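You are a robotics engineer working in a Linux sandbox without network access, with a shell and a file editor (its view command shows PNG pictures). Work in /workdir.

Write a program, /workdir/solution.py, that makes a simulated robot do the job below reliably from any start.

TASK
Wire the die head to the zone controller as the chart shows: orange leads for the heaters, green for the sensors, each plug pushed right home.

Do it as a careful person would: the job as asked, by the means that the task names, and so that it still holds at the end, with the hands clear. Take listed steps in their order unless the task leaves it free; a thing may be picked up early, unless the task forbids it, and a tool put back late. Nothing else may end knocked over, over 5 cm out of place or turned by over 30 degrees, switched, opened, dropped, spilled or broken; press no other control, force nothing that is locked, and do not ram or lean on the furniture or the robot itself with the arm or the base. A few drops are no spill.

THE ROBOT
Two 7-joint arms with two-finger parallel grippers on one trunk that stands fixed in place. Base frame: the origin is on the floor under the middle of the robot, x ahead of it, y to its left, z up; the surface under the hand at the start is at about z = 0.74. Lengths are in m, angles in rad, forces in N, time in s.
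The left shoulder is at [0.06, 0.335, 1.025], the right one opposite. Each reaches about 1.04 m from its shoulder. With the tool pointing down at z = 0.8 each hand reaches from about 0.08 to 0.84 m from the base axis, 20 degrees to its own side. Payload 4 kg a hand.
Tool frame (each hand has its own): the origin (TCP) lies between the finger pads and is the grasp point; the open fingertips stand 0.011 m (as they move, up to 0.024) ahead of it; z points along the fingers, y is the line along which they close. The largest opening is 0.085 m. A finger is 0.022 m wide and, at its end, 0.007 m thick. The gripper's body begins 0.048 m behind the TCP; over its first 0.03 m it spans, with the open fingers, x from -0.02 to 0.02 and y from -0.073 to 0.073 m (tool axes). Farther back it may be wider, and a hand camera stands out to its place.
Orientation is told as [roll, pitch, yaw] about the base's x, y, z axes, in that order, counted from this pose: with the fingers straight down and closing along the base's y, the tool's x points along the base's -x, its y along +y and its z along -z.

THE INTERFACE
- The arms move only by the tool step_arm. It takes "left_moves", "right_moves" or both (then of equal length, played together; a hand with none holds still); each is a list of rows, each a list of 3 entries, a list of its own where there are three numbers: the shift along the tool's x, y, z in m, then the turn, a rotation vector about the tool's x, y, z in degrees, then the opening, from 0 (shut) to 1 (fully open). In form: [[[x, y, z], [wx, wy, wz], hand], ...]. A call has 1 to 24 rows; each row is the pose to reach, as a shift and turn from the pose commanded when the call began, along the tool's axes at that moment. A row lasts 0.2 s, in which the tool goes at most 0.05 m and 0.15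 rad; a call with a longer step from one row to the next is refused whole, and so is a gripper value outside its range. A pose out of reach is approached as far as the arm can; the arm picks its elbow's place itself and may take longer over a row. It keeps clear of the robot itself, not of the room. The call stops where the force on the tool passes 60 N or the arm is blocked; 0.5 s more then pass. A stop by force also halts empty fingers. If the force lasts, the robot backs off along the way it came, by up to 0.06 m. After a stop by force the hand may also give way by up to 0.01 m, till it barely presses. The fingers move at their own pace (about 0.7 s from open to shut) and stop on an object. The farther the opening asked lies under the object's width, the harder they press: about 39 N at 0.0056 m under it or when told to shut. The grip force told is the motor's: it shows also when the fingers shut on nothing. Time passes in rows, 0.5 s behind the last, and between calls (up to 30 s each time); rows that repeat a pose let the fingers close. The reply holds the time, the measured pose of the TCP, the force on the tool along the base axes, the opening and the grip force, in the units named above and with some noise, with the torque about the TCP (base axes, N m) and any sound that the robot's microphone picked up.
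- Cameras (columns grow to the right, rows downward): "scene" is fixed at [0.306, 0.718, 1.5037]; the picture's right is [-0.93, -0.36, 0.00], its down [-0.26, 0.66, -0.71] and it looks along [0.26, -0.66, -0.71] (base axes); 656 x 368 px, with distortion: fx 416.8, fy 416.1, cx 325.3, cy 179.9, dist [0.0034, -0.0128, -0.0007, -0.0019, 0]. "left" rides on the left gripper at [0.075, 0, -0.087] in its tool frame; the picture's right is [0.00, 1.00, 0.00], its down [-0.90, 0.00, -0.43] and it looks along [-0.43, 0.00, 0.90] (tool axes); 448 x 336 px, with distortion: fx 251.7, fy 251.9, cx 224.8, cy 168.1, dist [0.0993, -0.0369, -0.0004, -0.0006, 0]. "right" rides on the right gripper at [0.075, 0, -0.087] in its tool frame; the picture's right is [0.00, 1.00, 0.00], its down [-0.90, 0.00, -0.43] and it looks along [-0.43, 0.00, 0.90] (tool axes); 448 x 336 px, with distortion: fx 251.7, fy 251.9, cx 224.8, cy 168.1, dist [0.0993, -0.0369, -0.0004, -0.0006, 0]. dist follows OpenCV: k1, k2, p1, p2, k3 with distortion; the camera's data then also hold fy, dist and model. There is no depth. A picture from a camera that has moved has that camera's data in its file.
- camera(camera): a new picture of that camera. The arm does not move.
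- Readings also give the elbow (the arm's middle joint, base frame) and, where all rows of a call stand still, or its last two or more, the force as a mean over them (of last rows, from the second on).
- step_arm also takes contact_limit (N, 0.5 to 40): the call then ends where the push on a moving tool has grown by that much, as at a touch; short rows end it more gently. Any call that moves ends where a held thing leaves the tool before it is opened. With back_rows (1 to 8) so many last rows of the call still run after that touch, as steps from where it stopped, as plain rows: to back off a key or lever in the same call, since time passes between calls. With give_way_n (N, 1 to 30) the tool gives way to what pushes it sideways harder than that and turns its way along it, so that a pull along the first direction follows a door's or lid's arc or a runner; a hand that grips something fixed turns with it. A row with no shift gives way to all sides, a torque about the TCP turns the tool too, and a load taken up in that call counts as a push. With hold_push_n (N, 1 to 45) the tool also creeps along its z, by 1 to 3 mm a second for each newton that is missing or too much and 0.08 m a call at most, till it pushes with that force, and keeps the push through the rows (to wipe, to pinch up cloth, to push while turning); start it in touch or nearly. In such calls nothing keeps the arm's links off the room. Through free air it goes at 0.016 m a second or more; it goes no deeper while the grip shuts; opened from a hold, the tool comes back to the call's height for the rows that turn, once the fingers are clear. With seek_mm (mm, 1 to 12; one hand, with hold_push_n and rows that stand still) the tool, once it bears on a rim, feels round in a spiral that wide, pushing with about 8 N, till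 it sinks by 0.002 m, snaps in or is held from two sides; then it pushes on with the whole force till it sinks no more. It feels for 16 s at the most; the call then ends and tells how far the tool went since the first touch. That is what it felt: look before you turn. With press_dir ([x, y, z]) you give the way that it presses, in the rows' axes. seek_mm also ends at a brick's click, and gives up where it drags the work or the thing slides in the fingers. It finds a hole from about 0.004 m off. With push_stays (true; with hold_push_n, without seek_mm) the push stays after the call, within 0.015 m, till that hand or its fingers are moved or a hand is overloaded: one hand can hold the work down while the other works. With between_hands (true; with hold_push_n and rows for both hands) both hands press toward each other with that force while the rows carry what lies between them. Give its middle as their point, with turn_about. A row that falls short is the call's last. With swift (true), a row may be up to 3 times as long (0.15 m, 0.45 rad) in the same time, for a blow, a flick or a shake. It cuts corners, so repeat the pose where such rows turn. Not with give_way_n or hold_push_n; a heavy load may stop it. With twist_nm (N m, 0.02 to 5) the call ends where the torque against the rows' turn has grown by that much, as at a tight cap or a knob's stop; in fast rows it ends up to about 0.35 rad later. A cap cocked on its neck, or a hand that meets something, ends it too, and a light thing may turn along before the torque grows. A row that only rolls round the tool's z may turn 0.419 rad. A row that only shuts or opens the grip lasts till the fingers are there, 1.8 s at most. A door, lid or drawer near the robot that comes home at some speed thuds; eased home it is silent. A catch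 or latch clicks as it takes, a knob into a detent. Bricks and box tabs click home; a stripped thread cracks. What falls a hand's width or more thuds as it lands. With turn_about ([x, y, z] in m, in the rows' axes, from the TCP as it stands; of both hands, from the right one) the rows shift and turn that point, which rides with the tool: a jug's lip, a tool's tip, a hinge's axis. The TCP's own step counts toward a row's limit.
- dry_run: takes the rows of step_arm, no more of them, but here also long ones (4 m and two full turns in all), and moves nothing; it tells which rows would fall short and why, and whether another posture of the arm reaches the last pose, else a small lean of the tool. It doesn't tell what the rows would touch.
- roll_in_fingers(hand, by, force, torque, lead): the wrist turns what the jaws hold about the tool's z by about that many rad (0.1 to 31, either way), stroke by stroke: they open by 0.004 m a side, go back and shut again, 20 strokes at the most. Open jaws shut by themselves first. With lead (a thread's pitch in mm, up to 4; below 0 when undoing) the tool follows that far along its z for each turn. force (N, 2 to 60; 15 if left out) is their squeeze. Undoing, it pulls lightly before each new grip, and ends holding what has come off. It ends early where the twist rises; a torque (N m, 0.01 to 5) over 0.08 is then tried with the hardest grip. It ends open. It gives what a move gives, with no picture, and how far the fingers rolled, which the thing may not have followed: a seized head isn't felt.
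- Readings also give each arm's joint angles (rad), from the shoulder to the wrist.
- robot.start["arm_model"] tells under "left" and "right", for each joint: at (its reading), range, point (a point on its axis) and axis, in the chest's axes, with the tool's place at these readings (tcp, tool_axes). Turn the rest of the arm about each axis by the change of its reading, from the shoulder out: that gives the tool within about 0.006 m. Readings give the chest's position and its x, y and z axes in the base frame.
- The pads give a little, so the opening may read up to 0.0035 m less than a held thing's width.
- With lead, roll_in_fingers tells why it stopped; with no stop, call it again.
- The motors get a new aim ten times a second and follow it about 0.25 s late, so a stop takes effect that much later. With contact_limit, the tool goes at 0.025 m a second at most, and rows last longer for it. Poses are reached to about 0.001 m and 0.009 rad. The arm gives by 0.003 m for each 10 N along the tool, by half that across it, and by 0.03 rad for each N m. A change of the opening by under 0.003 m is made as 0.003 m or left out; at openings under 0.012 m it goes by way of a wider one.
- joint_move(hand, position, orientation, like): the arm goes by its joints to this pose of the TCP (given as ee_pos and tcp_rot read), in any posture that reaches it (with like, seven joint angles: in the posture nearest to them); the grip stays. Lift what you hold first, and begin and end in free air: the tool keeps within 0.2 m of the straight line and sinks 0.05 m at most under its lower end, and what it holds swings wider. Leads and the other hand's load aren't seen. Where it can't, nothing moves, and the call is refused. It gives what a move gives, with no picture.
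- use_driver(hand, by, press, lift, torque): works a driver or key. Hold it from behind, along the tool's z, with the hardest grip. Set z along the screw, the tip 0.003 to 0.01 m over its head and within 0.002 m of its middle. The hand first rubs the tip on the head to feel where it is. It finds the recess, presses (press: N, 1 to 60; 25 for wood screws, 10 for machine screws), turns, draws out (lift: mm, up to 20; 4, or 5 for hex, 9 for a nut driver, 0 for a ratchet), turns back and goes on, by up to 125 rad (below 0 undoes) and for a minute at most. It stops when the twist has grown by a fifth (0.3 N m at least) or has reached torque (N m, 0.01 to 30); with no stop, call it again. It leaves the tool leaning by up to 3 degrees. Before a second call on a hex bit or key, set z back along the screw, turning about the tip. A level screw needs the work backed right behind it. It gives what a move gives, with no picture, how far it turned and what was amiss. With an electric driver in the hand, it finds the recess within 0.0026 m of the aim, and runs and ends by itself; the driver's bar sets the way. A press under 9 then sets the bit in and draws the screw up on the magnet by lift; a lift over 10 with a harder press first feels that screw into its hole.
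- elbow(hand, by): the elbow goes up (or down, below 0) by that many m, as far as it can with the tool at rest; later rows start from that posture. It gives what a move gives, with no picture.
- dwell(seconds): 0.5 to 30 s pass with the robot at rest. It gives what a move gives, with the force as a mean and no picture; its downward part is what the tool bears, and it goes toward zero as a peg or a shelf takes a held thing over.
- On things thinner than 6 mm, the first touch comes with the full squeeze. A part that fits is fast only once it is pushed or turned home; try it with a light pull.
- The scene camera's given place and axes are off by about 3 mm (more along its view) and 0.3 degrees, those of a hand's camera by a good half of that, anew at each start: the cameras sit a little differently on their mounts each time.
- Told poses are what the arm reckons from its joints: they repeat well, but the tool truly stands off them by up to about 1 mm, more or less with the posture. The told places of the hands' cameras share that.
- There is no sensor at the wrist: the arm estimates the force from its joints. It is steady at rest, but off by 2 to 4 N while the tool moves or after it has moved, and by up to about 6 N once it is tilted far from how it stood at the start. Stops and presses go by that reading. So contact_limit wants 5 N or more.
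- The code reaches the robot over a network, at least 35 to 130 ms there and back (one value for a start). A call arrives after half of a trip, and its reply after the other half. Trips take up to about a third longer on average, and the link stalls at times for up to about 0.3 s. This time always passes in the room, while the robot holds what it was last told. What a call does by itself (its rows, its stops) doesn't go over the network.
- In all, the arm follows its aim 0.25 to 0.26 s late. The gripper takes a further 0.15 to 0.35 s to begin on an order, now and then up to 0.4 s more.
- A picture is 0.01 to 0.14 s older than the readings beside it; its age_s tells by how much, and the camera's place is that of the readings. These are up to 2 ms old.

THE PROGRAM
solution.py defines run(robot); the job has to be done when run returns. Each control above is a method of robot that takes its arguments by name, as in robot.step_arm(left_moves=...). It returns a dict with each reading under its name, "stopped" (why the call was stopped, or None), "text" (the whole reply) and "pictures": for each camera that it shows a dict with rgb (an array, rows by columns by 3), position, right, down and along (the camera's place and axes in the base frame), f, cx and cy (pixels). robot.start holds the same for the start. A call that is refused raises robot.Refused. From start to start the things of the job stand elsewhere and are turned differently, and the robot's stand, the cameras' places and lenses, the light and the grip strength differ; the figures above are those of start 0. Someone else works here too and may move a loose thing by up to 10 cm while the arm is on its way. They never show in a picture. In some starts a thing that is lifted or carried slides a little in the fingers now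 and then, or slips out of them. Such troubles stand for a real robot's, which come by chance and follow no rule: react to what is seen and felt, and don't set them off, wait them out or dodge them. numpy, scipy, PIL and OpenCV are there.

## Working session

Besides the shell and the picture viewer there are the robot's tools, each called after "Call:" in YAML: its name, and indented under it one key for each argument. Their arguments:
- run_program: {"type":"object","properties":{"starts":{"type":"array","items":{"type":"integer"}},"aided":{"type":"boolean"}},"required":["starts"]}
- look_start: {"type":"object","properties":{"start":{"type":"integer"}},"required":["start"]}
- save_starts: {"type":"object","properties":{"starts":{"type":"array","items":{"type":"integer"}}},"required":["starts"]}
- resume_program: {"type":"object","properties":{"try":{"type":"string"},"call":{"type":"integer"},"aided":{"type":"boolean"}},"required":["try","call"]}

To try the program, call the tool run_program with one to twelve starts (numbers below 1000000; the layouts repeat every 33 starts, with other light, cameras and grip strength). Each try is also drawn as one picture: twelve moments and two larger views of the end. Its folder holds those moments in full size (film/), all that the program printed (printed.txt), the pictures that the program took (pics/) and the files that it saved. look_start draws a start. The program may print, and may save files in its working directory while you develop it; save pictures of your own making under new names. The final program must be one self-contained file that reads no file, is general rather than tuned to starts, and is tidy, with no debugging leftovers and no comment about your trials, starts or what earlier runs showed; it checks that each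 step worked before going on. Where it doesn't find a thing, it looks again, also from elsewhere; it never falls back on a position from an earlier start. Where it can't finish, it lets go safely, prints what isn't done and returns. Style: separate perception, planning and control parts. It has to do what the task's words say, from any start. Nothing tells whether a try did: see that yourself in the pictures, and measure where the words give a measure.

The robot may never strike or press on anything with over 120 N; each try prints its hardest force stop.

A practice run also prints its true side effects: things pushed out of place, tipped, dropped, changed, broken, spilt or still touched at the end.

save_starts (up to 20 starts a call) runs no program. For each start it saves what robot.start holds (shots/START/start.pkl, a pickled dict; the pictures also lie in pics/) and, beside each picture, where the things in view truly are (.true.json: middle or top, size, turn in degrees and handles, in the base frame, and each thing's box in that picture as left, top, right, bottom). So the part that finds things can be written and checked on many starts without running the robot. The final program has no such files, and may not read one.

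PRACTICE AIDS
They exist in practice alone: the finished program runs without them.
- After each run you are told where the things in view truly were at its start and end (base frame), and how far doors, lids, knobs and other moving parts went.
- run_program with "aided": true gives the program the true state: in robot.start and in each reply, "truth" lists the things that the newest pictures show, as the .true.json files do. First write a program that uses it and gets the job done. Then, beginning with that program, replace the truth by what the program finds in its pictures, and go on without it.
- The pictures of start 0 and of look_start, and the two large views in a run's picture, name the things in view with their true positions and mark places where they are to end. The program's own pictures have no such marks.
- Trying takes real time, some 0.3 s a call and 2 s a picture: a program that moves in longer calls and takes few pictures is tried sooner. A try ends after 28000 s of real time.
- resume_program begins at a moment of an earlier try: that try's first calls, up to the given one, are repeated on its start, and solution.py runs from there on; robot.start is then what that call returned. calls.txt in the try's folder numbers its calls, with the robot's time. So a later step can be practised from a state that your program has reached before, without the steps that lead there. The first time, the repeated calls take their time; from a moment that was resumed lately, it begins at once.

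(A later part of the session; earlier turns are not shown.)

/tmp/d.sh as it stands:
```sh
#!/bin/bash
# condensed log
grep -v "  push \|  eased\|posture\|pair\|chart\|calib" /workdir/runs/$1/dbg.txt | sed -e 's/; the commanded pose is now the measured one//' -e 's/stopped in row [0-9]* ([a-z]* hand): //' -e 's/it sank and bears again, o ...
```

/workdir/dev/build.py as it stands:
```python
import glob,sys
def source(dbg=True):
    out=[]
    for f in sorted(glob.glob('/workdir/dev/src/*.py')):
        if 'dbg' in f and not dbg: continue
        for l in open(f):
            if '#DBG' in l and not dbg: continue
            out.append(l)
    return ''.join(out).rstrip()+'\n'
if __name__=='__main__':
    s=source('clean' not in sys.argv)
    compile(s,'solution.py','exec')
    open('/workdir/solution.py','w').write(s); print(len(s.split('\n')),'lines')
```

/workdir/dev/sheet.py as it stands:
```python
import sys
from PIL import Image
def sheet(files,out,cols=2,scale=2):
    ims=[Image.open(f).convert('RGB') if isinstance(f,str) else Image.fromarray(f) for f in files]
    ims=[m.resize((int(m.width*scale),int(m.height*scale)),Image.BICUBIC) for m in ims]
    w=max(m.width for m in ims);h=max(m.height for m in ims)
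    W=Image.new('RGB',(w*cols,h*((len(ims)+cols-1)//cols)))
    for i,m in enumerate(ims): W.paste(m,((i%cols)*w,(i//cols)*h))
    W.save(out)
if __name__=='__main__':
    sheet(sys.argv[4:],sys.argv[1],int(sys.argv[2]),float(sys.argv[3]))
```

```bash
cd /workdir; cat dev/src/50_bench.py dev/src/60_plan.py
```

```text
# ----------------------------------------------------------------------------------------------------------------------
# Perception: what is known of the bench
# ----------------------------------------------------------------------------------------------------------------------

@dataclass(eq=False)
class Socket:
    """`partner` is the socket that the chart joins it to."""
    kind: Kind
    pose: Pose
    name: str
    partner: "Socket" = None
    plug: "Plug" = None
    extra_pushes: int = 0
    is_checked: bool = False

    def plug_pose(self, way_out=0.0):
        """Where its plug is, when that much short of being home."""
        return self.pose.shifted((0.0015 - self.kind.half_length - way_out) * self.pose.axes[:, 0])

    def way_out(self, pose):
        return -self.plug_pose().to_local(pose.position)[0]


@dataclass(eq=False)
class Plug:
    """`partner` is the plug at the other end of its lead, and `cord` the line that its cord is seen to follow."""
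    kind: Kind
    pose: Pose
    partner: "Plug" = None
    socket: Socket = None
    cord: np.ndarray = None
    is_seen: bool = True
    failed_grips: list = field(default_factory=list)
    times_shifted: int = 0

    def surface(self):
        kind = self.kind
        body = np.array(list(itertools.product(np.linspace(-1, 1, 5), (-1, 0, 1), (-1, 1))))
        ends = [[-kind.tail_length, 0.0, 0.003], [kind.half_length + kind.pin_length, 0.0, 0.0]]
        return self.pose.to_base(np.r_[body * (kind.half_length, kind.half_width, kind.half_height), ends])


class Bench:
    """The sockets, the plugs and the cords. `middle` lies between the panels, level with the sockets."""

    def __init__(self, panels, chart):
        self.panels = panels
        self.middle = panels[0].pose.toward(panels[1].pose, 0.5)
        self.table_z = self.middle.position[2] - SOCKET_HEIGHT
        self.box_points = np.concatenate([panel.surface() for panel in panels])
        self.sockets = [Socket(socket_kind(index), panel.socket(index),
                               f"{socket_kind(index).name} socket {index // 2 + 1} of the {name}")
                        for panel, name in zip(panels, ("controller", "die head")) for index in range(SOCKET_COUNT)]
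        for (zone, part), offset in itertools.product(chart, (0, 1)):
            first, second = self.sockets[2 * zone + offset], self.sockets[SOCKET_COUNT + 2 * part + offset]
            first.partner, second.partner = second, first
        self.plugs = []
        self.cords = dict.fromkeys(KINDS, np.zeros((0, 3)))

    def loose_plugs(self, kind=None):
        return [plug for plug in self.plugs if not plug.socket and kind in (None, plug.kind)]

    def across(self, pose):
        """How far something lies to the left of the middle."""
        return self.middle.to_local(pose.position)[1]

    def hide_fixtures(self, view):
        for panel in self.panels:
            view.cover(panel.corners())
        for plug in self.plugs:
            if plug.socket:
                view.cover(plug.pose.to_base(1.3 * plug_body(plug.kind)))

    def check_sockets(self, views):
        """Takes a plug for loose again where the views show its socket empty."""
        for socket in self.sockets:
            if socket.plug:
                back = socket.plug_pose().to_base([[-0.01, y, socket.kind.half_height] for y in (-0.005, 0.0, 0.005)])
                shares = [colour_share(view.sample(view.warmth, back), socket.kind).max()
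                          for view in views if view.sees(back).all()]
                if shares and np.median(shares) < 0.3:
                    debug("EMPTY", socket.name, shares)  #DBG
                    socket.plug.socket, socket.plug, socket.extra_pushes = None, None, 0

    def track_plugs(self, views):
        """Matches the plugs that lie in these views to the known ones. Tells whether all of them are found."""
        sightings = find_loose_plugs(views, self.table_z, self.loose_plugs(),
                                     lambda kind, place: -0.45 < self.middle.to_local(place)[0] < 0.2)
        for kind in KINDS:
            loose, seen = self.loose_plugs(kind), [sighting for sighting in sightings if sighting.kind is kind]
            costs = np.full((len(loose), len(seen) + len(loose)), 1.25)
            for (row, plug), (column, sighting) in itertools.product(enumerate(loose), enumerate(seen)):
                costs[row, column] = np.sqrt(plug.pose.distance(sighting.pose)) + 2.5 * sighting.misfit
            rows, columns = linear_sum_assignment(costs)
            for row, column in zip(rows, columns):
                loose[row].is_seen = column < len(seen)
                if loose[row].is_seen:
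                    if loose[row].pose.distance(seen[column].pose) > 0.01 or seen[column].misfit > 0.25: debug("moved", self.plugs.index(loose[row]), self.middle.to_local(loose[row].pose.position)[:2], self.middle.to_local(seen[column].pose.position)[:2], round(np.degrees(seen[column].pose.yaw)), seen[column].misfit, "EDGE" * int(is_on_edge(seen[column].pose)), "UP %.0f %.0f" % ((seen[column].pose.position[2] - self.table_z - kind.half_height) * 1000, np.degrees(seen[column].pose.pitch)) if seen[column].pose.pitch else "")  #DBG
                    loose[row].pose = seen[column].pose
            new = [sighting for column, sighting in enumerate(seen) if column not in columns and sighting.misfit < 0.3]
            missing = SOCKET_COUNT - sum(plug.kind is kind for plug in self.plugs)
            self.plugs += [Plug(kind, sighting.pose) for sighting in sorted(new, key=lambda new: new.misfit)[:missing]]
        return len(self.plugs) == len(self.sockets) and all(plug.is_seen for plug in self.loose_plugs())

    def track_cords(self, views):
        for view, plug in itertools.product(views, self.loose_plugs()):
            view.cover(plug.pose.to_base(1.25 * plug_body(plug.kind)))
        self.cords = find_cords(views, self.middle.shifted(-SOCKET_HEIGHT * UP))
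        for plug in self.loose_plugs():
            plug.cord = trace_cord(self.cords[plug.kind], plug.kind, plug.pose)

    def pair_plugs(self):
        """Finds out which plugs share a lead."""
        for kind in KINDS:
            all_known = sum(plug.kind is kind for plug in self.plugs) == SOCKET_COUNT
            single = [plug for plug in self.loose_plugs(kind) if not plug.partner]
            doubts = {pair: pairing_doubt(*pair) for pair in itertools.permutations(single, 2)}
            pairings = [list(zip(order[::2], order[1::2])) for order in itertools.permutations(single)]
            for first, second in min(pairings, key=lambda pairs: sum(doubts[pair] for pair in pairs)):
                debug("pair", self.plugs.index(first), self.plugs.index(second), round(self.across(first.pose), 3), round(self.across(second.pose), 3), doubts[first, second], len(first.cord), len(second.cord))  #DBG
                if all_known or doubts[first, second] < 1.2:
                    first.partner, second.partner = second, first


def seated_way_out(view, socket):
    """How far a plug stands out of its socket in a view from above; None where no plug is seen there."""
    view.cover(socket_plate(socket.pose))
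    patch = PlugPatch(view, socket.kind, socket.plug_pose().position)
    guess = min(np.arange(-0.002, 0.014, 0.002), key=lambda out: patch.outline_misfit(socket.plug_pose(out)))
    pose = fit_plug([patch], socket.plug_pose(guess), x=0.003)
    if abs(socket.way_out(pose)) > 0.0012 or patch.outline_misfit(pose) > 0.15: debug("inspect", socket.name, (socket.way_out(pose) * 1000).round(1), patch.outline_misfit(pose), patch.share_in_view(pose), versus(socket.kind, socket.plug_pose()))  #DBG
    is_seen = patch.outline_misfit(pose) < 0.35 and patch.share_in_view(pose) > 0.3
    return socket.way_out(pose) if is_seen else None


# ----------------------------------------------------------------------------------------------------------------------
# Planning
# ----------------------------------------------------------------------------------------------------------------------

LEANS = np.radians([12.0, 22.0, 33.0])
SPARE_OPENING = 0.014
THUMB_OPENING = 0.011
EASY_SPAN, WIDEST_SPAN = 0.8 * CORD_LENGTH, 0.87 * CORD_LENGTH
SHIFT_COST = 1.5
# Where the fingers may come down, ahead of and beside the place where they are to shut.
ENTRIES = ([(ahead, 0.0) for ahead in (0.0, -0.015, 0.02, -0.03, 0.035, -0.045, -0.06, -0.08, -0.1)]
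           + list(itertools.product((0.0, -0.03, -0.06), (-0.025, 0.025, -0.045, 0.045))))


@dataclass(eq=False)
class Grip:
    """A way to take hold of a plug or its cord.

    The tool comes down at `entry` from its pose, slides in under any cords that hang there, and shuts on `width`.
    """
    tool: Pose
    entry: np.ndarray
    width: float
    risk: float

    @property
    def is_on_cord(self):
        return self.width == CORD_WIDTH

    def way_in(self):
        entry = self.tool.shifted(self.entry)
        return [entry.backed(0.09), entry.backed(0.02), entry, self.tool.shifted(self.entry[2] * UP), self.tool]

    def way_out(self):
        entry = self.tool.shifted(self.entry * (1, 1, 0) + 0.005 * UP)
        return [self.tool.shifted(0.005 * UP), entry, entry.backed(0.04)]


@dataclass(eq=False)
class Move:
    """A hand takes a plug into `socket` or, with none, to a better place on the table. The tool lets go at `end`."""
    plug: Plug
    hand: str
    grip: Grip
    end: Pose
    socket: Socket
    cost: float


def pinch_pose(place, yaw, lean, width, floor):
    """The tool pose that has this place between the pads, with the fingertips just clear of the floor."""
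    axes = tool_axes(yaw, lean)
    ahead = fingertip_depth(width) - (place[2] - floor - 0.0012 - 0.011 * abs(np.sin(lean))) / np.cos(lean)
    return Pose(place - ahead * axes[:, 2], axes)


def upright_size(kind, pose):
    """A plug's width and height as it lies."""
    size = 2 * kind.half_width, 2 * kind.half_height
    return size[::-1] if is_on_edge(pose) else size


def body_pinch(kind, pose, lean, yaw=0.0):
    """The tool pose that holds a plug just behind its middle, so that the fingers stay clear of the panel."""
    width, height = upright_size(kind, pose)
    place = pose.to_base([-0.004, 0.0, 0.0])
    return pinch_pose(place, pose.yaw + yaw, lean + pose.pitch * np.cos(yaw), width, place[2] - height / 2)


def thumb_pose(socket, way_out, lean):
    """The tool pose in which the fingertips, astride the boot, touch the back of a plug in this socket."""
    axes = tool_axes(socket.pose.yaw, lean)
    back = socket.plug_pose(way_out).to_base([-socket.kind.half_length, 0.0, -0.002])
    return Pose(back - axes @ (-0.011, 0.0, fingertip_depth(THUMB_OPENING)), axes)


def strain(hand, *tools):
    """The cost of reaching these tool poses in turn: small in the middle of the arm's range and very large beyond it."""
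    cost = 0.0
    for tool, yaw in zip(tools, np.abs(np.unwrap([wrapped(tool.yaw + np.pi) for tool in tools]))):
        stretch = np.linalg.norm(tool.backed(0.31).position - SHOULDER[hand])
        lean = np.arccos(-tool.axes[2, 2])
        cost += (0.3 * stretch + 2 * max(0.0, stretch - 0.66) + 200 * max(0.0, stretch - 0.725)
                 + lean * (0.3 + 20 * max(0.0, 0.49 - stretch)) + 0.1 * yaw + 10 * max(0.0, yaw - 2.2))
    return cost


def carried(tool, pose, goal):
    """Where the tool is once it has carried what it holds from `pose` to `goal`."""
    return goal.times(pose.inverse()).times(tool)


class Surroundings:
    """What a hand has to mind near one plug: the boxes, the other plugs and the other cords."""

    def __init__(self, bench, plug):
        self.table_z = bench.table_z
        self.solids = np.concatenate([bench.box_points] + [other.surface() for other in bench.plugs if other.socket])
        self.plugs = np.concatenate([np.zeros((0, 3))]
                                    + [other.surface() for other in bench.loose_plugs() if other is not plug])
        alike = bench.cords[plug.kind]
        is_own = cKDTree(plug.cord[:20]).query(alike)[0] < 0.009
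        self.cords = np.concatenate([alike[~is_own], bench.cords[plug.kind.other]])

    def risk(self, tool, opening, cords):
        """0 where the hand has room, 1 where it meets a cord, more where it meets a plug or a box."""
        return (np.clip((0.006 - gripper_gap(tool, opening, cords)) / 0.006, 0.0, 1.0)
                + 2 * np.clip((0.003 - gripper_gap(tool, opening, self.plugs)) / 0.004, 0.0, 1.0)
                + 100 * (gripper_gap(tool, opening, self.solids) < 0.004))

    def best_grip(self, tool, width, height):
        """The least risky way in to this tool pose, round a thing of this width and height."""
        opening, grips = width + SPARE_OPENING, []
        if gripper_gap(tool, opening, self.solids) < 0.004:
            return Grip(tool, np.zeros(3), width, 100.0)
        low = self.cords[self.cords[:, 2] < self.table_z + height + 0.002]
        for ahead, beside in ENTRIES:
            slide = np.hypot(ahead, beside)
            risk = 5 * slide + 0.1 * (beside != 0)
            if risk < min((grip.risk for grip in grips), default=np.inf):
                entry = turned(tool.yaw + np.pi) @ (ahead, beside, height + 0.003 if beside else 0.005)
                on_the_way = max(self.risk(tool.shifted(share * entry), opening, low) for share in (0.0, 0.5))
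                risk += self.risk(tool.shifted(entry), opening, self.cords) + (1 + 15 * slide) * on_the_way
                grips.append(Grip(tool, entry, width, risk))
        return min(grips, key=lambda grip: grip.risk)


def body_grips(plug, surroundings, yaw=0.0):
    return [surroundings.best_grip(body_pinch(plug.kind, plug.pose, lean, yaw), *upright_size(plug.kind, plug.pose))
            for lean in LEANS]


def cord_grips(plug, surroundings):
    """Grips on the cord behind a plug, the best first, each with the cord's pose and its length from the plug."""
    grips = []
    for index in range(2, min(len(plug.cord) - 2, 24), 3):
        place, way = plug.cord[index], plug.cord[index - 2] - plug.cord[index + 2]
        yaw = np.arctan2(way[1], way[0])
        length = plug.kind.tail_length + np.linalg.norm(np.diff(plug.cord[:index + 1], axis=0), axis=1).sum()
        floor = max(surroundings.table_z - 0.001, place[2] - 0.012)
        for turn, lean in itertools.product((0.0, np.pi), (0.05, LEANS[1])):
            grip = surroundings.best_grip(pinch_pose(place, yaw + turn, lean, CORD_WIDTH, floor), CORD_WIDTH, 0.004)
            if grip.risk < 100:
                grips.append((grip, Pose(np.r_[place[:2], floor], turned(yaw)), length))
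    return sorted(grips, key=lambda entry: entry[0].risk + 3 * entry[2])


def ferry_strain(kind, pose, socket):
    """The least strain with which one hand takes a plug from this pose to the socket."""
    flat = Pose(pose.position, turned(pose.yaw))
    tools = [body_pinch(kind, flat, lean) for lean in LEANS]
    return min(strain(hand, tool, carried(tool, flat, socket.plug_pose())) for hand in HANDS for tool in tools)


def lead_openings(bench, lead, socket):
    """The ways to begin a lead that is to join this socket to its partner.

    Each is a plug, its socket, the strain of taking it there, and the further cost for the whole lead. The first
    plug should not drag its partner along, nor cross it, since the twisted cord would lift the partner.
    """
    openings = []
    for (plug, other), goal in itertools.product(itertools.permutations(lead), (socket, socket.partner)):
        side = np.sign(bench.across(plug.pose) - bench.across(other.pose))
        crossing = np.clip(1.0 - side * (bench.across(goal.pose) - bench.across(other.pose)) / 0.05, 0.0, 1.0)
        ends_twisted = side * (bench.across(goal.pose) - bench.across(goal.partner.pose)) < 0
        drag = max(0.0, goal.plug_pose().distance(other.pose) - EASY_SPAN)
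        ways = plug.pose.distance(goal.pose) ** 2 + other.pose.distance(goal.partner.pose) ** 2
        cost = 4.5 * crossing + 0.4 * ends_twisted + 15 * drag + 2 * ways
        openings.append((plug, goal, min(ferry_strain(plug.kind, plug.pose, goal), 2.5),
                         cost + min(ferry_strain(plug.kind, other.pose, goal.partner), 2.5)))
    return openings


def cover(plug, socket):
    """From 0 to 1, how much the cord from this socket to its partner will hang in the way of a hand at the plug."""
    first, second = (end.plug_pose().to_base([-end.kind.tail_length, 0.0, 0.0]) for end in (socket, socket.partner))
    half_span = (first - second) / 2
    bulge = np.sqrt(max(0.0, 2 * (0.96 * CORD_LENGTH / np.pi) ** 2 - half_span @ half_span))
    angles = np.linspace(0, np.pi, 60)[:, None]
    arc = second + (1 + np.cos(angles)) * half_span - np.sin(angles) * bulge * socket.pose.axes[:, 0]
    return np.clip((0.05 - np.linalg.norm((arc - plug.pose.position)[:, :2], axis=1).min()) / 0.025, 0.0, 1.0)


def next_connections(bench):
    """The plugs that may go in next, each with its socket and a cost.

    A begun lead is finished first. The others get their sockets and their order so that the plugs have short ways
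    and few finished cords come to hang over those that are left.
    """
    paired = [plug for plug in bench.loose_plugs() if plug.partner]
    leads = [(plug, plug.partner) for plug in paired
             if not plug.partner.socket and bench.across(plug.pose) > bench.across(plug.partner.pose)]
    sockets = bench.sockets[:SOCKET_COUNT]
    free = [socket for socket in sockets if not socket.plug and not socket.partner.plug]
    openings = {(lead, socket): lead_openings(bench, lead, socket)
                for lead, socket in itertools.product(leads, free) if lead[0].kind is socket.kind}
    covers = {(plug, socket): cover(plug, socket) for plug, socket in itertools.product(paired, sockets)}

    @functools.cache
    def totals(leads_left, sockets_left):
        """For each lead and socket that may come next, the least cost of all that is left."""
        costs = {}
        for (lead, socket), ways in openings.items():
            if lead in leads_left and socket in sockets_left:
                over = [sum(covers[plug, taken] for taken in sockets if taken not in sockets_left) for plug in lead]
                costs[lead, socket] = (min(first + further for _, _, first, further in ways)
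                                       + sum(0.5 * count + 0.4 * count ** 2 for count in over)
                                       + min(totals(leads_left - {lead}, sockets_left - {socket}).values(), default=0))
        return costs

    connections = [(plug, plug.partner.socket.partner, -2.0) for plug in paired if plug.partner.socket]
    costs = totals(frozenset(leads), frozenset(free))
    for choice, total in costs.items():
        least = min(further for *_, further in openings[choice])
        connections += [(plug, goal, further - least + 3 * (total - min(costs.values())))
                        for plug, goal, _, further in openings[choice]]
    return connections


def place_cost(bench, plug, socket, surroundings, pose):
    """How awkward it would be to take a plug on from this pose to its socket."""
    span = pose.distance(plug.partner.pose)
    is_twisted = ((bench.across(pose) - bench.across(plug.partner.pose))
                  * (bench.across(socket.pose) - bench.across(socket.partner.pose)) < 0)
    tool = body_pinch(plug.kind, pose, LEANS[0])
    return (2 * pose.distance(plug.pose) + ferry_strain(plug.kind, pose, socket) + 0.3 * is_twisted
            + 6 * max(0.0, span - EASY_SPAN) + 100 * (span > WIDEST_SPAN)
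            + min(surroundings.risk(tool, 2 * plug.kind.half_width + 0.03, surroundings.cords), 3.0))


def pulling_moves(bench, plug, socket, surroundings):
    """Moves that draw an awkwardly lying plug along the table by its cord."""
    moves = []
    for grip, cord, length in cord_grips(plug, surroundings)[:10]:
        pulls = []
        for turn, distance in itertools.product((-0.6, -0.3, 0.0, 0.3, 0.6), (0.07, 0.11, 0.15, 0.2)):
            way = heading(cord.yaw + turn)
            goal = Pose(np.r_[(cord.position - distance * way)[:2], bench.table_z + 0.004], turned(cord.yaw + turn))
            end = carried(grip.tool, cord, goal)
            if (bench.middle.to_local(goal.position)[0] > -0.32
                    and goal.distance(plug.partner.pose) + length < WIDEST_SPAN + 0.04):
                pose = lying_pose(plug.kind, goal.position + length * way, goal.yaw, bench.table_z)
                in_the_way = np.mean([surroundings.risk(grip.tool.toward(end, share).shifted(0.012 * UP), CORD_WIDTH,
                                                        surroundings.cords) for share in (0.4, 0.7, 1.0)])
                pulls.append((0.3 * abs(turn) + in_the_way + place_cost(bench, plug, socket, surroundings, pose), end))
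        for hand in HANDS if pulls else ():
            cost, end = min(((cost + strain(hand, grip.tool, end), end) for cost, end in pulls), key=lambda way: way[0])
            moves.append(Move(plug, hand, grip, end, None, cost + grip.risk + 0.4 + 3 * length))
    return moves


def relaying_moves(bench, plug, socket, surroundings):
    """Moves that lift an awkwardly lying plug to a better place. One that stands on edge is tipped over there."""
    grid = itertools.product(np.arange(-0.25, -0.07, 0.035), np.arange(-0.45, 0.46, 0.03))
    poses = [lying_pose(plug.kind, bench.middle.to_base([x, y, 0.0]), bench.middle.yaw, bench.table_z) for x, y in grid]
    places = sorted(((place_cost(bench, plug, socket, surroundings, pose), pose) for pose in poses
                     if pose.distance(plug.pose) > 0.04), key=lambda place: place[0])[:20]
    held = Pose(plug.pose.position, turned(plug.pose.yaw, plug.pose.pitch))
    rolls, rise = ((-0.72, 0.72), 0.018) if is_on_edge(plug.pose) else ((0.0,), 0.0)
    moves = []
    for grip in body_grips(plug, surroundings) + body_grips(plug, surroundings, np.pi):
        ends = [(cost + 0.3 * abs(yaw),
                 carried(grip.tool, held, Pose(pose.position + rise * UP, turned(pose.yaw + yaw, roll=roll))))
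                for (cost, pose), yaw, roll in itertools.product(places, (0.0, -1.2, 1.2), rolls)]
        for hand in HANDS if grip.risk < 100 else ():
            cost, end = min(((cost + strain(hand, grip.tool, end), end) for cost, end in ends), key=lambda way: way[0])
            moves.append(Move(plug, hand, grip, end, None, cost + grip.risk))
    return moves


def plan_moves(bench):
    """The sensible next moves, the most promising first."""
    moves = []
    for plug, socket, order_cost in sorted(next_connections(bench), key=lambda connection: connection[2]):
        if len(moves) > 12 and order_cost + 0.3 > min(move.cost for move in moves):
            break
        surroundings = Surroundings(bench, plug)
        options = []
        for grip, hand in itertools.product([] if is_on_edge(plug.pose) else body_grips(plug, surroundings), HANDS):
            end = carried(grip.tool, Pose(plug.pose.position, turned(plug.pose.yaw, plug.pose.pitch)),
                          socket.plug_pose())
            options.append(Move(plug, hand, grip, end, socket, grip.risk + strain(hand, grip.tool, end)))
        if plug.failed_grips or min((move.cost for move in options), default=np.inf) > SHIFT_COST:
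            options += relaying_moves(bench, plug, socket, surroundings)
            if plug.failed_grips or not options or not is_on_edge(plug.pose):
                options += pulling_moves(bench, plug, socket, surroundings)
        for move in options:
            alike = sum(0.3 + 0.5 * (np.linalg.norm(failed.entry - move.grip.entry) < 0.01)
                        for failed in plug.failed_grips if failed.tool.distance(move.grip.tool) < 0.02)
            move.cost += order_cost + alike + 0.2 * len(plug.failed_grips) + 3 * (not plug.is_seen)
            move.cost += 0.0 if move.socket else 0.5 * plug.times_shifted
        moves += options
    return sorted((move for move in moves if move.cost < 20), key=lambda move: move.cost)


def easiest_push(socket):
    """The hand and the lean with which a plug in this socket is most easily pushed."""
    return min(itertools.product(HANDS, LEANS), key=lambda way: strain(way[0], thumb_pose(socket, 0.0, way[1])))


def lifted(bench, tool):
    """The pose above this one at which a plug is carried, in front of the boxes."""
    too_far = max(0.0, bench.middle.to_local(tool.position)[0] + 0.06)
    return tool.shifted((bench.table_z + 0.115 - tool.position[2]) * UP - too_far * bench.middle.axes[:, 0])


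def route(bench, move):
    """The tool poses by which a move takes what it holds to just short of its end."""
    way_out = move.grip.way_out()
    if move.grip.is_on_cord:
        return [*way_out[:2], move.end.shifted(0.012 * UP)]
    if move.socket:
        over_end = move.end.shifted(0.08 * UP - 0.035 * move.socket.pose.axes[:, 0])
        return [*way_out, lifted(bench, way_out[-1]), over_end]
    return [*way_out, lifted(bench, way_out[-1]), lifted(bench, move.end), move.end.shifted(0.02 * UP)]


def survey_stations(bench, stations):
    """For each camera place (x, y, z, lean) on the left, the tool poses of the two hands, mirrored about the middle."""
    return [{hand: [bench.middle.times(camera_at([x, SIDE[hand] * y, z], np.radians(lean)))] for hand in HANDS}
            for x, y, z, lean in stations]
```

```bash
cd /workdir; /tmp/d.sh 011_start7 | grep -v "down\|sank\|snap$\| held" | cut -c1-190
```

```text
#19 refused left [0.42, 0.3, 1.1] -1.3 it found no way there; nothing moved [1.035, 0.272, 1.642, 1.778, 2.866, -1.386, 0.665]
#19 refused left [0.38, 0.42, 1.06] -1.3 it found no way there; nothing moved [1.035, 0.272, 1.642, 1.778, 2.866, -1.386, 0.665]
#30 == plug 3 heater [-0.114 0.029] -6 -> 10 right lean 12 entry [0. 0.] risk 0.00 cost 0.65
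#33 aim 0.05 0.6 1 [0.7 1.7 1.3] yaw -0 tilt 90
#38 shut 0.0175
#45 ~ step_arm the force on the tool changed by as much as was asked; the commanded pose now lies on the row's line, as far along as the tool got None
#45 touch [ 7.3 -0.4 -0.4] [ 3. -1. -0.]
#51 pushed [7.1 0.4 0.4] [-20. -2. 4.] 1
#63 moved 2 [-0.1 0.1] [-0.1 0.1] 39 0.0 
#63 == plug 2 heater [-0.105 0.122] 39 -> [-0.253 -0.011] left lean 3 entry [0. 0.] CORD risk 0.00 cost 0.68
#70 shut 0.0032
#84 moved 7 [-0.1 0.2] [-0.1 0.1] 46 0.0 
#84 moved 9 [-0.1 0.1] [-0.1 0.0] 56 0.0 
#84 == plug 10 sensor [-0.104 -0.124] 7 -> 9 right lean 12 entry [0. 0.] risk 0.00 cost 0.46
#87 aim 0.07 0.5 0 [2.1 1.2 1.3] yaw -1 tilt 90
#92 shut 0.0252
#100 ~ step_arm the force on the tool changed by as much as was asked; the commanded pose now lies on the row's line, as far along as the tool got None
#100 touch [ 8.1 -0.1 -0.6] [ 3. -0. -2.]
#106 pushed [ 7.9 -0.3 0.3] [-19. -2. 2.] 1
#118 == plug 11 sensor [-0.113 -0.038] 1 -> 1 left lean 12 entry [0. 0.] risk 0.00 cost -1.55
#121 aim 0.07 1.5 1 [ 2.7 -0.1 1.3] yaw -0 tilt 90
#126 shut 0.0248
#134 ~ step_arm the force on the tool changed by as much as was asked; the commanded pose now lies on the row's line, as far along as the tool got None
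#134 touch [ 9.2 -0.1 -0.6] [ 2. -1. -1.]
#134 CORRECT [1. 0. 0.] -2.3
#139 ~ step_arm the force on the tool changed by as much as was asked; the commanded pose now lies on the row's line, as far along as the tool got None
#139 touch [15.2 0.6 0.6] [ 0. -0. 1.]
#140 SEEK 5 [8.8 0. 2.2] 0
#145 ~ step_arm the force on the tool changed by as much as was asked; the commanded pose now lies on the row's line, as far along as the tool got None
#145 touch [15.7 0.2 0.5] [-1. -0. 0.]
#146 SEEK 10 [8.3 0.2 2.4] 0
#151 pushed [ 4.3 0. -0.8] [-19. 0. 4.] 1
#163 == plug 2 heater [-0.182 0.045] 45 -> [-0.321 -0.002] right lean 3 entry [ 0. -25.] CORD risk 0.37 cost 0.96
#169 ~ step_arm the force on the tool changed by as much as was asked; the commanded pose now lies on the row's line, as far along as the tool got None
#170 FAILED
#179 moved 2 [-0.1 0.0] [-0.188 0.0] 45 0.0 
#179 moved 9 [-0.1 0.0] [-0.1 0.0] 64 0.0 
#179 == plug 5 heater [-0.132 -0.192] 10 -> 8 left lean 12 entry [ 0. 25.] risk 0.23 cost 1.14
#182 aim 0.05 1.8 0 [ 0.4 -0.2 1.3] yaw -0 tilt 90
#188 shut 0.018
#198 ~ step_arm the force on the tool changed by as much as was asked; the commanded pose now lies on the row's line, as far along as the tool got None
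#198 touch [10.2 0.9 -0.1] [-0. 3. 0.]
#198 CORRECT [ 1. -0. 0.] -1.3
#203 ~ step_arm the force on the tool changed by as much as was asked; the commanded pose now lies on the row's line, as far along as the tool got None
#203 touch [13.1 0.9 0.8] [-0. 1. 3.]
#204 SEEK 5 [6.8 0.9 1.8] 0
#210 pushed [ 4.1 0. -1.2] [-20. 3. 2.] 1
#222 == plug 4 heater [-0.117 -0.279] 0 -> 0 left lean 12 entry [0. 0.] risk 0.00 cost -1.42
#225 aim 0.05 1.4 1 [1.2 0.9 1.3] yaw -1 tilt 90
#230 shut 0.018
#237 ~ step_arm the force on the tool changed by as much as was asked; the commanded pose now lies on the row's line, as far along as the tool got None
#237 touch [ 7.7 0.2 -0.4] [ 2. -0. -1.]
#243 pushed [ 7. -0.1 0. ] [-20. 1. 3.] 1
#255 moved 2 [-0.188 0.0] [-0.1 0.1] 90 0.0 
#255 moved 7 [-0.1 0.1] [-0.1 0.1] 52 0.069 
#255 moved 9 [-0.1 0.0] [-0.1 0.1] -54 0.073 
#255 == plug 6 sensor [-0.06 -0.335] 0 -> 11 right lean 12 entry [0. 0.] risk 0.00 cost 0.49
#258 aim 0.07 0.5 0 [ 49.6 151.7 44.3] yaw -0 tilt 90
#263 shut 0.0248
#270 ~ step_arm the force on the tool changed by as much as was asked; the commanded pose now lies on the row's line, as far along as the tool got None
#270 touch [ 6.7 0. -0.9] [-0. -1. 0.]
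#276 pushed [ 5.6 -0.2 0.1] [-21. -1. 2.] 1
#288 == plug 8 sensor [-0.061 -0.421] 0 -> 5 right lean 12 entry [0. 0.] risk 0.00 cost -1.42
#291 aim 0.07 0.7 1 [ 50.5 237.5 44.3] yaw -0 tilt 90
#296 shut 0.0252
#303 ~ step_arm the force on the tool changed by as much as was asked; the commanded pose now lies on the row's line, as far along as the tool got None
#303 touch [12. -0.7 -0.1] [-1. -2. -1.]
#309 ~ step_arm the force on the tool changed by as much as was asked; the commanded pose now lies on the row's line, as far along as the tool got None
#309 touch [11.5 -0.8 -0.8] [-0. -1. 0.]
#310 SEEK 5 [ 6.3 -1.5 0.1] 0
#317 pushed [ 5.8 0.7 -1.4] [-20. -3. 1.] 1
#329 == plug 9 sensor [-0.167 0.155] -53 -> 7 right lean 12 entry [0. 0.] risk 1.00 cost 1.73
#330 dry right hand would fall short: row 1 (row 1: joint 4 at its end (1 is at the shoulder); short by 0.01 m and 0.017 rad; another pose of the arm reaches t
#330 == plug 9 sensor [-0.167 0.155] -53 -> 7 left lean 12 entry [0. 0.] risk 1.00 cost 1.90
#333 aim 0.17 0.5 1 [-2.1 0.9 1.3] yaw 179 tilt 90
#338 shut 0.0248
#348 ~ step_arm the force on the tool changed by as much as was asked; the commanded pose now lies on the row's line, as far along as the tool got None
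#348 touch [14.5 -1.3 -1.3] [-2. 2. 3.]
#348 CORRECT [ 1. -0. 0.] 3.0
#353 ~ step_arm the force on the tool changed by as much as was asked; the commanded pose now lies on the row's line, as far along as the tool got None
#353 touch [11. -2.1 -1.1] [-5. 3. 0.]
#354 SEEK 5 [ 8.6 -3.4 2. ] 0
#359 ~ step_arm the force on the tool changed by as much as was asked; the commanded pose now lies on the row's line, as far along as the tool got None
#359 touch [10.6 -1.7 -0.5] [-3. 1. 1.]
#360 SEEK 10 [ 8.6 -7. 2.1] 0
#366 FAILED
#375 moved 2 [-0.1 0.1] [-0.0 0.0] -2 0.1 
#375 moved 7 [-0.1 0.1] [-0.1 0.2] 61 0.0 
#375 == plug 2 heater [-0.059 0.064] -2 -> 4 left lean 12 entry [ 0. 45.] risk 2.00 cost 0.65
#378 aim 0.23 3.0 10 [-0.2 -0.7 5.3] yaw -12 tilt 67
#382 ~ step_arm the force on the tool changed by as much as was asked; the commanded pose now lies on the row's line, as far along as the tool got None
#383 FAILED
#392 moved 2 [-0.0 0.0] [-0.0 0.054 ] -2 0.154 
#392 == plug 2 heater [-0.053 0.054] -2 -> 4 left lean 12 entry [ 0. 45.] risk 0.32 cost -0.02
#395 aim 0.17 3.1 9 [-1.2 0.3 5.3] yaw -17 tilt 67
#401 shut 0.0175
#402 CORRECT [0. 0. 1.] 4.2
#412 ~ step_arm the force on the tool changed by as much as was asked; the commanded pose now lies on the row's line, as far along as the tool got None
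#412 touch [6.6 0.5 0.5] [ 1. 0. -2.]
#420 pushed [6.8 0.1 0. ] [-20. 1. 2.] 1
#432 moved 9 [-0.1 0.1] [-0.1 0.157 ] 70 0.3 
#432 == plug 9 sensor [-0.138 0.157] 70 -> 7 left lean 12 entry [0. 0.] risk 1.15 cost 1.96
#435 aim 0.68 1.4 0 [5.7 2.1 8.3] yaw 1 tilt 90
#440 shut 0.0139
#442 FAILED
#451 moved 9 [-0.1 0.157 ] [-0.1 0.1] 54 0.2 
#451 == plug 9 sensor [-0.127 0.167] 54 -> [-0.26 0.09] right lean 22 entry [-60. 45.] CORD risk 1.29 cost 3.68
#458 shut 0.0
#473 moved 9 [-0.2 0.1] [-0.1 0.1] 55 0.2 
#473 == plug 9 sensor [-0.127 0.167] 55 -> 7 right lean 12 entry [0. 0.] risk 2.00 cost 3.80
#476 aim 0.52 1.4 4 [4.9 2. 8.3] yaw 1 tilt 90
#481 shut 0.0139
#483 FAILED
#492 moved 9 [-0.1 0.1] [-0.1 0.1] 50 0.2 
#492 == plug 9 sensor [-0.124 0.168] 50 -> [-0.261 0.097] right lean 22 entry [-60. 45.] CORD risk 0.84 cost 3.93
#499 shut 0.0
#514 moved 9 [-0.2 0.1] [-0.1 0.1] 56 0.3 EDGE 
#514 == plug 9 sensor [-0.124 0.177] 56 -> [-0.205 0.178] left lean 22 entry [0. 0.] risk 1.71 cost 5.44
#517 aim 0.44 3.5 3 [3.2 0.8 0.4] yaw -14 tilt 90
#522 shut 0.0139
#539 moved 9 [-0.215 0.18 ] [-0.2 0.172 ] -66 0.2 
#539 == plug 9 sensor [-0.224 0.172] -66 -> 7 right lean 12 entry [ 0. -45.] risk 0.32 cost 1.67
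#540 dry right hand would fall short: row 1 (row 1: joint 4 at its end (1 is at the shoulder); short by 0.011 m and 0.017 rad; another pose of the arm reaches 
#540 == plug 9 sensor [-0.224 0.172] -66 -> 7 left lean 12 entry [ 0. -45.] risk 0.32 cost 2.03
#543 aim 0.44 1.4 1 [-8.7 2.4 8.3] yaw 144 tilt 90
#548 shut 0.0
#550 FAILED
#559 moved 9 [-0.2 0.1] [-0.1 0.1] 144 0.3 
#559 == plug 0 heater [0.007 0.382] 20 -> [-0.119 0.332] left lean 3 entry [0. 0.] CORD risk 0.00 cost 4.66
#566 shut 0.0032
#580 moved 9 [-0.1 0.1] [-0.1 0.1] 143 0.386 
#580 == plug 0 heater [-0.058 0.356] 24 -> 2 left lean 12 entry [0. 0.] risk 0.00 cost 3.20
#583 aim 0.05 0.5 0 [ 1.2 -0.4 1.3] yaw 1 tilt 90
#588 shut 0.0175
#596 ~ step_arm the force on the tool changed by as much as was asked; the commanded pose now lies on the row's line, as far along as the tool got None
#596 touch [ 9.5 0.2 -0.4] [-2. -1. 0.]
#596 CORRECT [1. 0. 0.] -2.0
#602 ~ step_arm the force on the tool changed by as much as was asked; the commanded pose now lies on the row's line, as far along as the tool got None
#602 touch [13.7 -0. 0.8] [-2. 1. 1.]
#603 SEEK 5 [7.4 0.3 1.9] 0
#609 pushed [ 4. 0.1 -1.1] [-22. 1. 3.] 1
#621 moved 9 [-0.1 0.1] [-0.1 0.1] 143 0.3 
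#621 == plug 1 heater [-0.023 0.463] 30 -> 6 left lean 12 entry [0. 0.] risk 0.00 cost -1.47
#624 aim 0.05 0.4 0 [ 1. -0.5 1.3] yaw 0 tilt 90
#629 shut 0.0175
#636 ~ step_arm the force on the tool changed by as much as was asked; the commanded pose now lies on the row's line, as far along as the tool got None
#636 touch [ 8. 1. -0.5] [ 2. -1. -1.]
#643 pushed [ 6.8 0.3 -0.1] [-20. 3. 2.] 1
#655 moved 9 [-0.1 0.1] [-0.1 0.1] -110 0.192 UP 12 0
#655 == plug 9 sensor [-0.192 0.184] -110 -> 7 left lean 12 entry [-30. -25.] risk 1.74 cost 3.39
#658 aim 0.39 0.6 0 [-2.7 5.4 -5.4] yaw -178 tilt 90
#663 ~ step_arm the force on the tool passed its limit at 60 N (the readings are from after the stop) None
#664 shut 0.0151
#666 FAILED
#675 moved 9 [-0.1 0.184 ] [-0.1 0.157 ] 179 0.2 UP 20 -12
#675 == plug 9 sensor [-0.192 0.157] 179 -> [-0.215 0.119] right lean 24 entry [-30. 0.] risk 0.15 cost 4.34
#678 aim 0.53 2.8 9 [ -5.6 2.9 -15.3] yaw -114 tilt 90
#684 shut 0.0029
#686 FAILED
#695 moved 9 [-0.1 0.157 ] [-0.184 0.1] 94 0.1 EDGE 
#695 == plug 7 sensor [-0.171 0.226] 97 -> 3 left lean 12 entry [ 0. -25.] risk 0.23 cost 5.38
#698 aim 0.07 1.6 1 [ 1.2 -1. 1.3] yaw 0 tilt 90
#704 shut 0.0252
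#714 ~ step_arm the force on the tool changed by as much as was asked; the commanded pose now lies on the row's line, as far along as the tool got None
#714 touch [ 6.5 0.2 -0.9] [ 0. -2. -0.]
#720 pushed [ 5.5 -0.1 0.2] [-20. 1. 2.] 1
#732 moved 9 [-0.184 0.1] [-0.1 0.0] -170 0.2 
#732 == plug 9 sensor [-0.183 0.084] -170 -> [-0.18 0.03] right lean 12 entry [-30. 0.] risk 1.60 cost 3.92
#735 aim 0.23 5.3 5 [ 4.1 -4.9 6.3] yaw -79 tilt 90
#740 FAILED
#749 moved 9 [-0.1 0.0] [-0.178 0.0] -162 0.3 
#749 == plug 9 sensor [-0.178 0.077] -162 -> [-0.215 0.06 ] right lean 12 entry [-30. 0.] risk 1.60 cost 4.91
#752 aim 0.44 2.0 10 [ 3.5 -4.6 7.3] yaw -62 tilt 90
#758 shut 0.0384
#760 FAILED
```

```bash
cd /workdir; cat /tmp/mos.py; cat /tmp/z.py; cat dev/lib.py; python3 /tmp/mos.py 011_start7 30,63,84,163,179,255
```

```text
import sys; sys.path.insert(0,'/workdir/dev')
from lib import *
R=Run(sys.argv[1]); mid=R.panels[0].pose.toward(R.panels[1].pose,.5).position
S=R.tagged('survey'); want=list(map(int,sys.argv[2].split(','))) if len(sys.argv)>2 else [n for n,d in S]
step=float(sys.argv[3]) if len(sys.argv)>3 else 0.0018
ims=[]; yw=0.54; x1=0.1
def px(p): p=np.atleast_2d(p); return np.c_[(yw-(p[:,1]-mid[1]))/step,(x1-(p[:,0]-mid[0]))/step]
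for w in want:
    n,d=min(S,key=lambda s:abs(s[0]-w))
    cams=[c for c in R.cams if c<=n][-d[0]:]
    im=mosaic([R.view(c) for c in cams[:6]],mid,step,x0=-0.35,x1=x1,yw=yw)
    ov=np.full_like(im,40)
    for k,pts in enumerate(d[2]):
        o=np.argsort(pts[:,2]); q=px(pts[o]).astype(int); ok=(q[:,0]>=0)&(q[:,0]<im.shape[1]-1)&(q[:,1]>=0)&(q[:,1]<im.shape[0]-1)
        col=cv2.applyColorMap((np.clip((pts[o,2]-0.74)/0.08,0,1)*225+30).astype(np.uint8)[:,None],cv2.COLORMAP_TURBO)[:,0,::-1] if len(pts) else np.zeros((0,3))
        for dx in(0,1):
            for dy in (0,1): ov[q[ok,1]+dy,q[ok,0]+dx]=col[ok]
    for i,(kind,pose,sock,cord,seen,partner) in enumerate(d[1]):
        h=cv2.convexHull(px(pose.to_base(np.r_[plug_body(kind),[[0.026,0,0]]])).astype(np.int32))
        cv2.polylines(ov,[h],True,(255,0,0) if not seen and sock is None else (255,150,0) if kind is HEATER else (0,255,0),1)
        cv2.putText(ov,str(i),tuple(px(pose.position)[0].astype(int)+(6,-6)),0,.4,(255,255,255))
        if sock is None and cord is not None: cv2.polylines(ov,[px(cord).astype(np.int32)],False,(255,255,255),1)
    cv2.putText(im,str(n),(3,14),0,.5,(255,255,0)); ims.append(np.hstack([im,ov]))
Image.fromarray(np.vstack(ims)).save('/workdir/v/a.png')
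# z.py RUN n:x,y,z[:r] ... crops round a base-frame place (or socket index) in the camera call nearest to n
import sys; sys.path.insert(0,'/workdir/dev')
from lib import *
R=None; ims=[]
for a in sys.argv[1:]:
    if ':' not in a: R=Run(a); continue
    p=a.split(':'); n=min(R.cams,key=lambda c:abs(c-int(p[0]))); v=R.view(n)
    if p[1]=='all':
        im=cv2.resize(R.rgb(n),(480,360),interpolation=cv2.INTER_CUBIC)
    else:
        if ',' in p[1]:
            q=list(map(float,p[1].split(','))); mid=R.panels[0].pose.toward(R.panels[1].pose,.5)
            place=mid.to_base([q[0],q[1],-0.042]) if len(q)==2 else np.array(q)
        else: k=int(p[1]); place=R.panels[k//6].socket(k%6).position-(0.015,0,0)
        rad=float(p[2]) if len(p)>2 else 0.05
        c=v.project(place); r=rad/(v.pose.to_local(place)[2]/v.focal[0])
        z=180/r; M=np.array([[z,0,240-z*c[0]],[0,z,180-z*c[1]]])
        im=cv2.warpAffine(R.rgb(n),M,(480,360),flags=cv2.INTER_CUBIC)
    im=np.ascontiguousarray(im); cv2.putText(im,'%s %d %s'%(R.dir[-7:],n,v.hand),(3,14),0,.5,(255,255,0)); ims.append(im)
while len(ims)%3 and len(ims)>3: ims.append(np.zeros_like(ims[0]))
k=min(3,len(ims)) if len(ims)!=4 else 2
Image.fromarray(np.vstack([np.hstack(ims[i:i+k]) for i in range(0,len(ims),k)])).save('/workdir/v/a.png')
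import sys; sys.path.insert(0,'/workdir/dev')
import build
open('/tmp/soldbg.py','w').write(build.source())
sys.path.insert(0,'/tmp')
from soldbg import *
from sheet import sheet
import pickle
def tool_of(st,c): return Pose(np.array(st[c+'_ee_pos']),Rotation.from_euler('xyz',st[c+'_tcp_rot']).as_matrix()@TOOL_DOWN)
def mkview(pic,c,st,m=np.zeros(6)): return View(pic,c,tool_of(st,c),st[c+'_width'],m)
def load5(s):
    L=pickle.load(open(f'/workdir/runs/005_start{s}/log.pkl','rb'))
    return [mkview(r['pictures'][c],c,r['state']) for c,r in L],L
def tplugs(truth):
    out=[]
    for t in truth:
        if t['name'].endswith('plug'):
            k=HEATER if 'orange' in t['name'] else SENSOR
            out.append((k,np.array(t['centre']),np.radians(t['yaw']+90),t))
    return out
def draw_plug(im,v,g,z,off=(0,0)):
    for part,col in zip([plug_body(g.kind),np.array([[-0.0138,0,0],[-0.0243,0,0]])],[(255,255,0),(0,255,255),(255,0,255)]):
        h=cv2.convexHull((((v.project(g.pose.to_base(part))-off+0.5)*z-0.5)*8).astype(np.int32))
        cv2.polylines(im,[h],True,col,1,cv2.LINE_AA,3)
def crop_plug(v,g,z=None,size=220,chan=None):
    c=v.project(g.pose.position); r=int(0.04/g.pixel_size); z=size/(2*r)
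    off=np.round(c).astype(int)-r
    src=v.rgb if chan is None else np.dstack([chan*255]*3)
    src=cv2.copyMakeBorder(src.astype(np.float32),400,400,400,400,cv2.BORDER_CONSTANT)
    im=np.clip(cv2.resize(src[off[1]+400:off[1]+400+2*r,off[0]+400:off[0]+400+2*r],(size,size),interpolation=cv2.INTER_LINEAR),0,255).astype(np.uint8)
    draw_plug(im,v,g,z,off)
    cv2.putText(im,'%.2f %.0f'%(g.misfit,np.degrees(wrapped(g.pose.yaw))),(3,14),0,0.5,(255,60,60),1)
    return im
from PIL import Image
def unplain(x):
    if isinstance(x,tuple) and x and isinstance(x[0],str) and x[0]=='pose': return Pose(x[1],x[2])
    if isinstance(x,str) and x in('heater','sensor'): return HEATER if x=='heater' else SENSOR
    if isinstance(x,(list,tuple)): return [unplain(y) for y in x]
    if isinstance(x,dict): return {k:unplain(y) for k,y in x.items()}
    return x
class Run:
    def __init__(s,name):
        s.dir='/workdir/runs/'+name; d=pickle.load(open(s.dir+'/log.pkl','rb'))
        s.log=d['log']; s.notes=[(n,t,unplain(pickle.loads(b))) for n,t,b in d['notes']]
        s.state={}; st=None; s.reply={}
        for n,name,kw,e in s.log:
            if 'left_ee_pos' in e: st=e
            s.state[n]=st; s.reply[n]=e
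        c=s.tagged('calib'); s.mounts=c[0][1][0] if c else dict.fromkeys(HANDS,np.zeros(6))
        s.panels=[Panel(p) for p in c[0][1][1]] if c else None
        s.cams=[n for n,name,kw,e in s.log if name=='camera']
    def tagged(s,tag): return [(n,d) for n,t,d in s.notes if t==tag]
    def rgb(s,n):
        import glob
        fs=sorted((f for f in glob.glob(s.dir+'/pics/*.png') if not f.split('/')[-1].startswith('000_')),key=lambda f:int(f.split('/')[-1].split('_')[0]))
        assert len(fs)==len(s.cams)
        return np.array(Image.open(fs[s.cams.index(n)]).convert('RGB'))
    def view(s,n):
        (c,p),=s.reply[n]['pictures'].items()
        return mkview(dict(p,rgb=s.rgb(n)),c,s.state[n],s.mounts[c])
    def truth(s,n): return s.reply[n]['truth']
def mosaic(views,mid,step=0.0015,z=0.745,x0=-0.38,x1=0.1,yw=0.56):
    g=plane_grid(np.r_[mid[:2],z],-heading(np.pi/2),-heading(0),np.arange(-yw,yw,step),np.arange(-x1,-x0,step))
    best=np.full(g.shape[:2],9.);out=np.zeros(g.shape,np.uint8)
    for v in views:
        d=np.linalg.norm(g-v.pose.position,axis=-1)+9*(~v.sees(g))
        im=np.dstack([v.sample(v.rgb[...,k],g) for k in range(3)])
        out[d<best]=im[d<best]; best=np.minimum(best,d)
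    return out
def bench_at(R,n):
    n,d=min(R.tagged('survey'),key=lambda s:abs(s[0]-n))
    b=Bench(R.panels,[(0,1),(1,0),(2,2)])
    for kind,pose,sock,cord,seen,partner in d[1]:
        p=Plug(kind,pose,cord=cord,is_seen=seen); b.plugs.append(p)
        if sock is not None: p.socket=b.sockets[sock]; p.socket.plug=p
    for p,e in zip(b.plugs,d[1]): p.partner=b.plugs[e[5]] if e[5] is not None else None
    b.cords=dict(zip(KINDS,d[2])); return b
def show_move(b,m):
    p=m.plug; g=m.grip
    return '%d%s%+.2f>%s%s%d%s%s(%.1f/%.1f)'%(b.plugs.index(p),p.kind.name[0],b.across(p.pose),b.sockets.index(m.socket) if m.socket else 'CORD'*g.is_on_cord+str(b.middle.to_local(m.end.position)[:2].round(2)),m.hand[0],round(np.degrees(np.arccos(-g.tool.axes[2,2]))),'R'*int(abs(wrapped(g.tool.yaw+np.pi-p.pose.yaw))>2),(lambda e:'e%d,%d'%tuple(e) if e.any() else '')((turned(-g.tool.yaw-np.pi)@g.entry*1000).round()[:2]),g.risk,m.cost)
```

View /workdir/v/a.png

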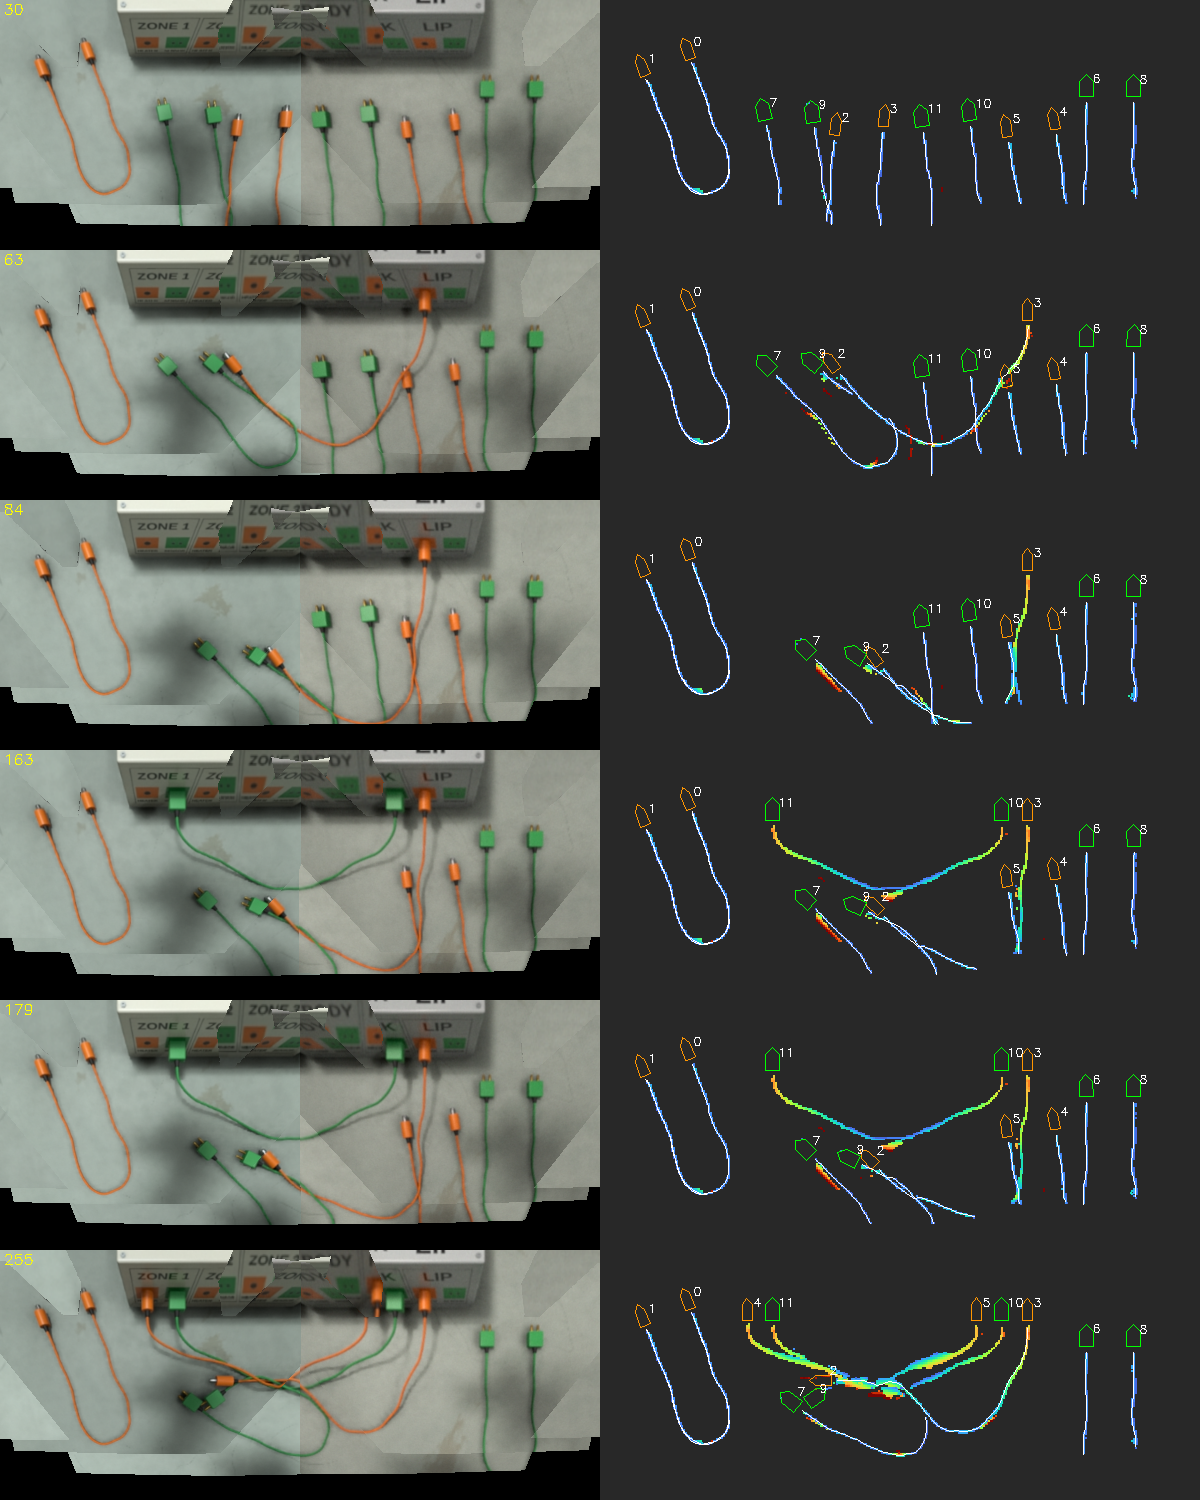

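```bash
cd /workdir; python3 /tmp/mos.py 011_start7 329,375,432,514,559,655
```

```text
(no output)
```

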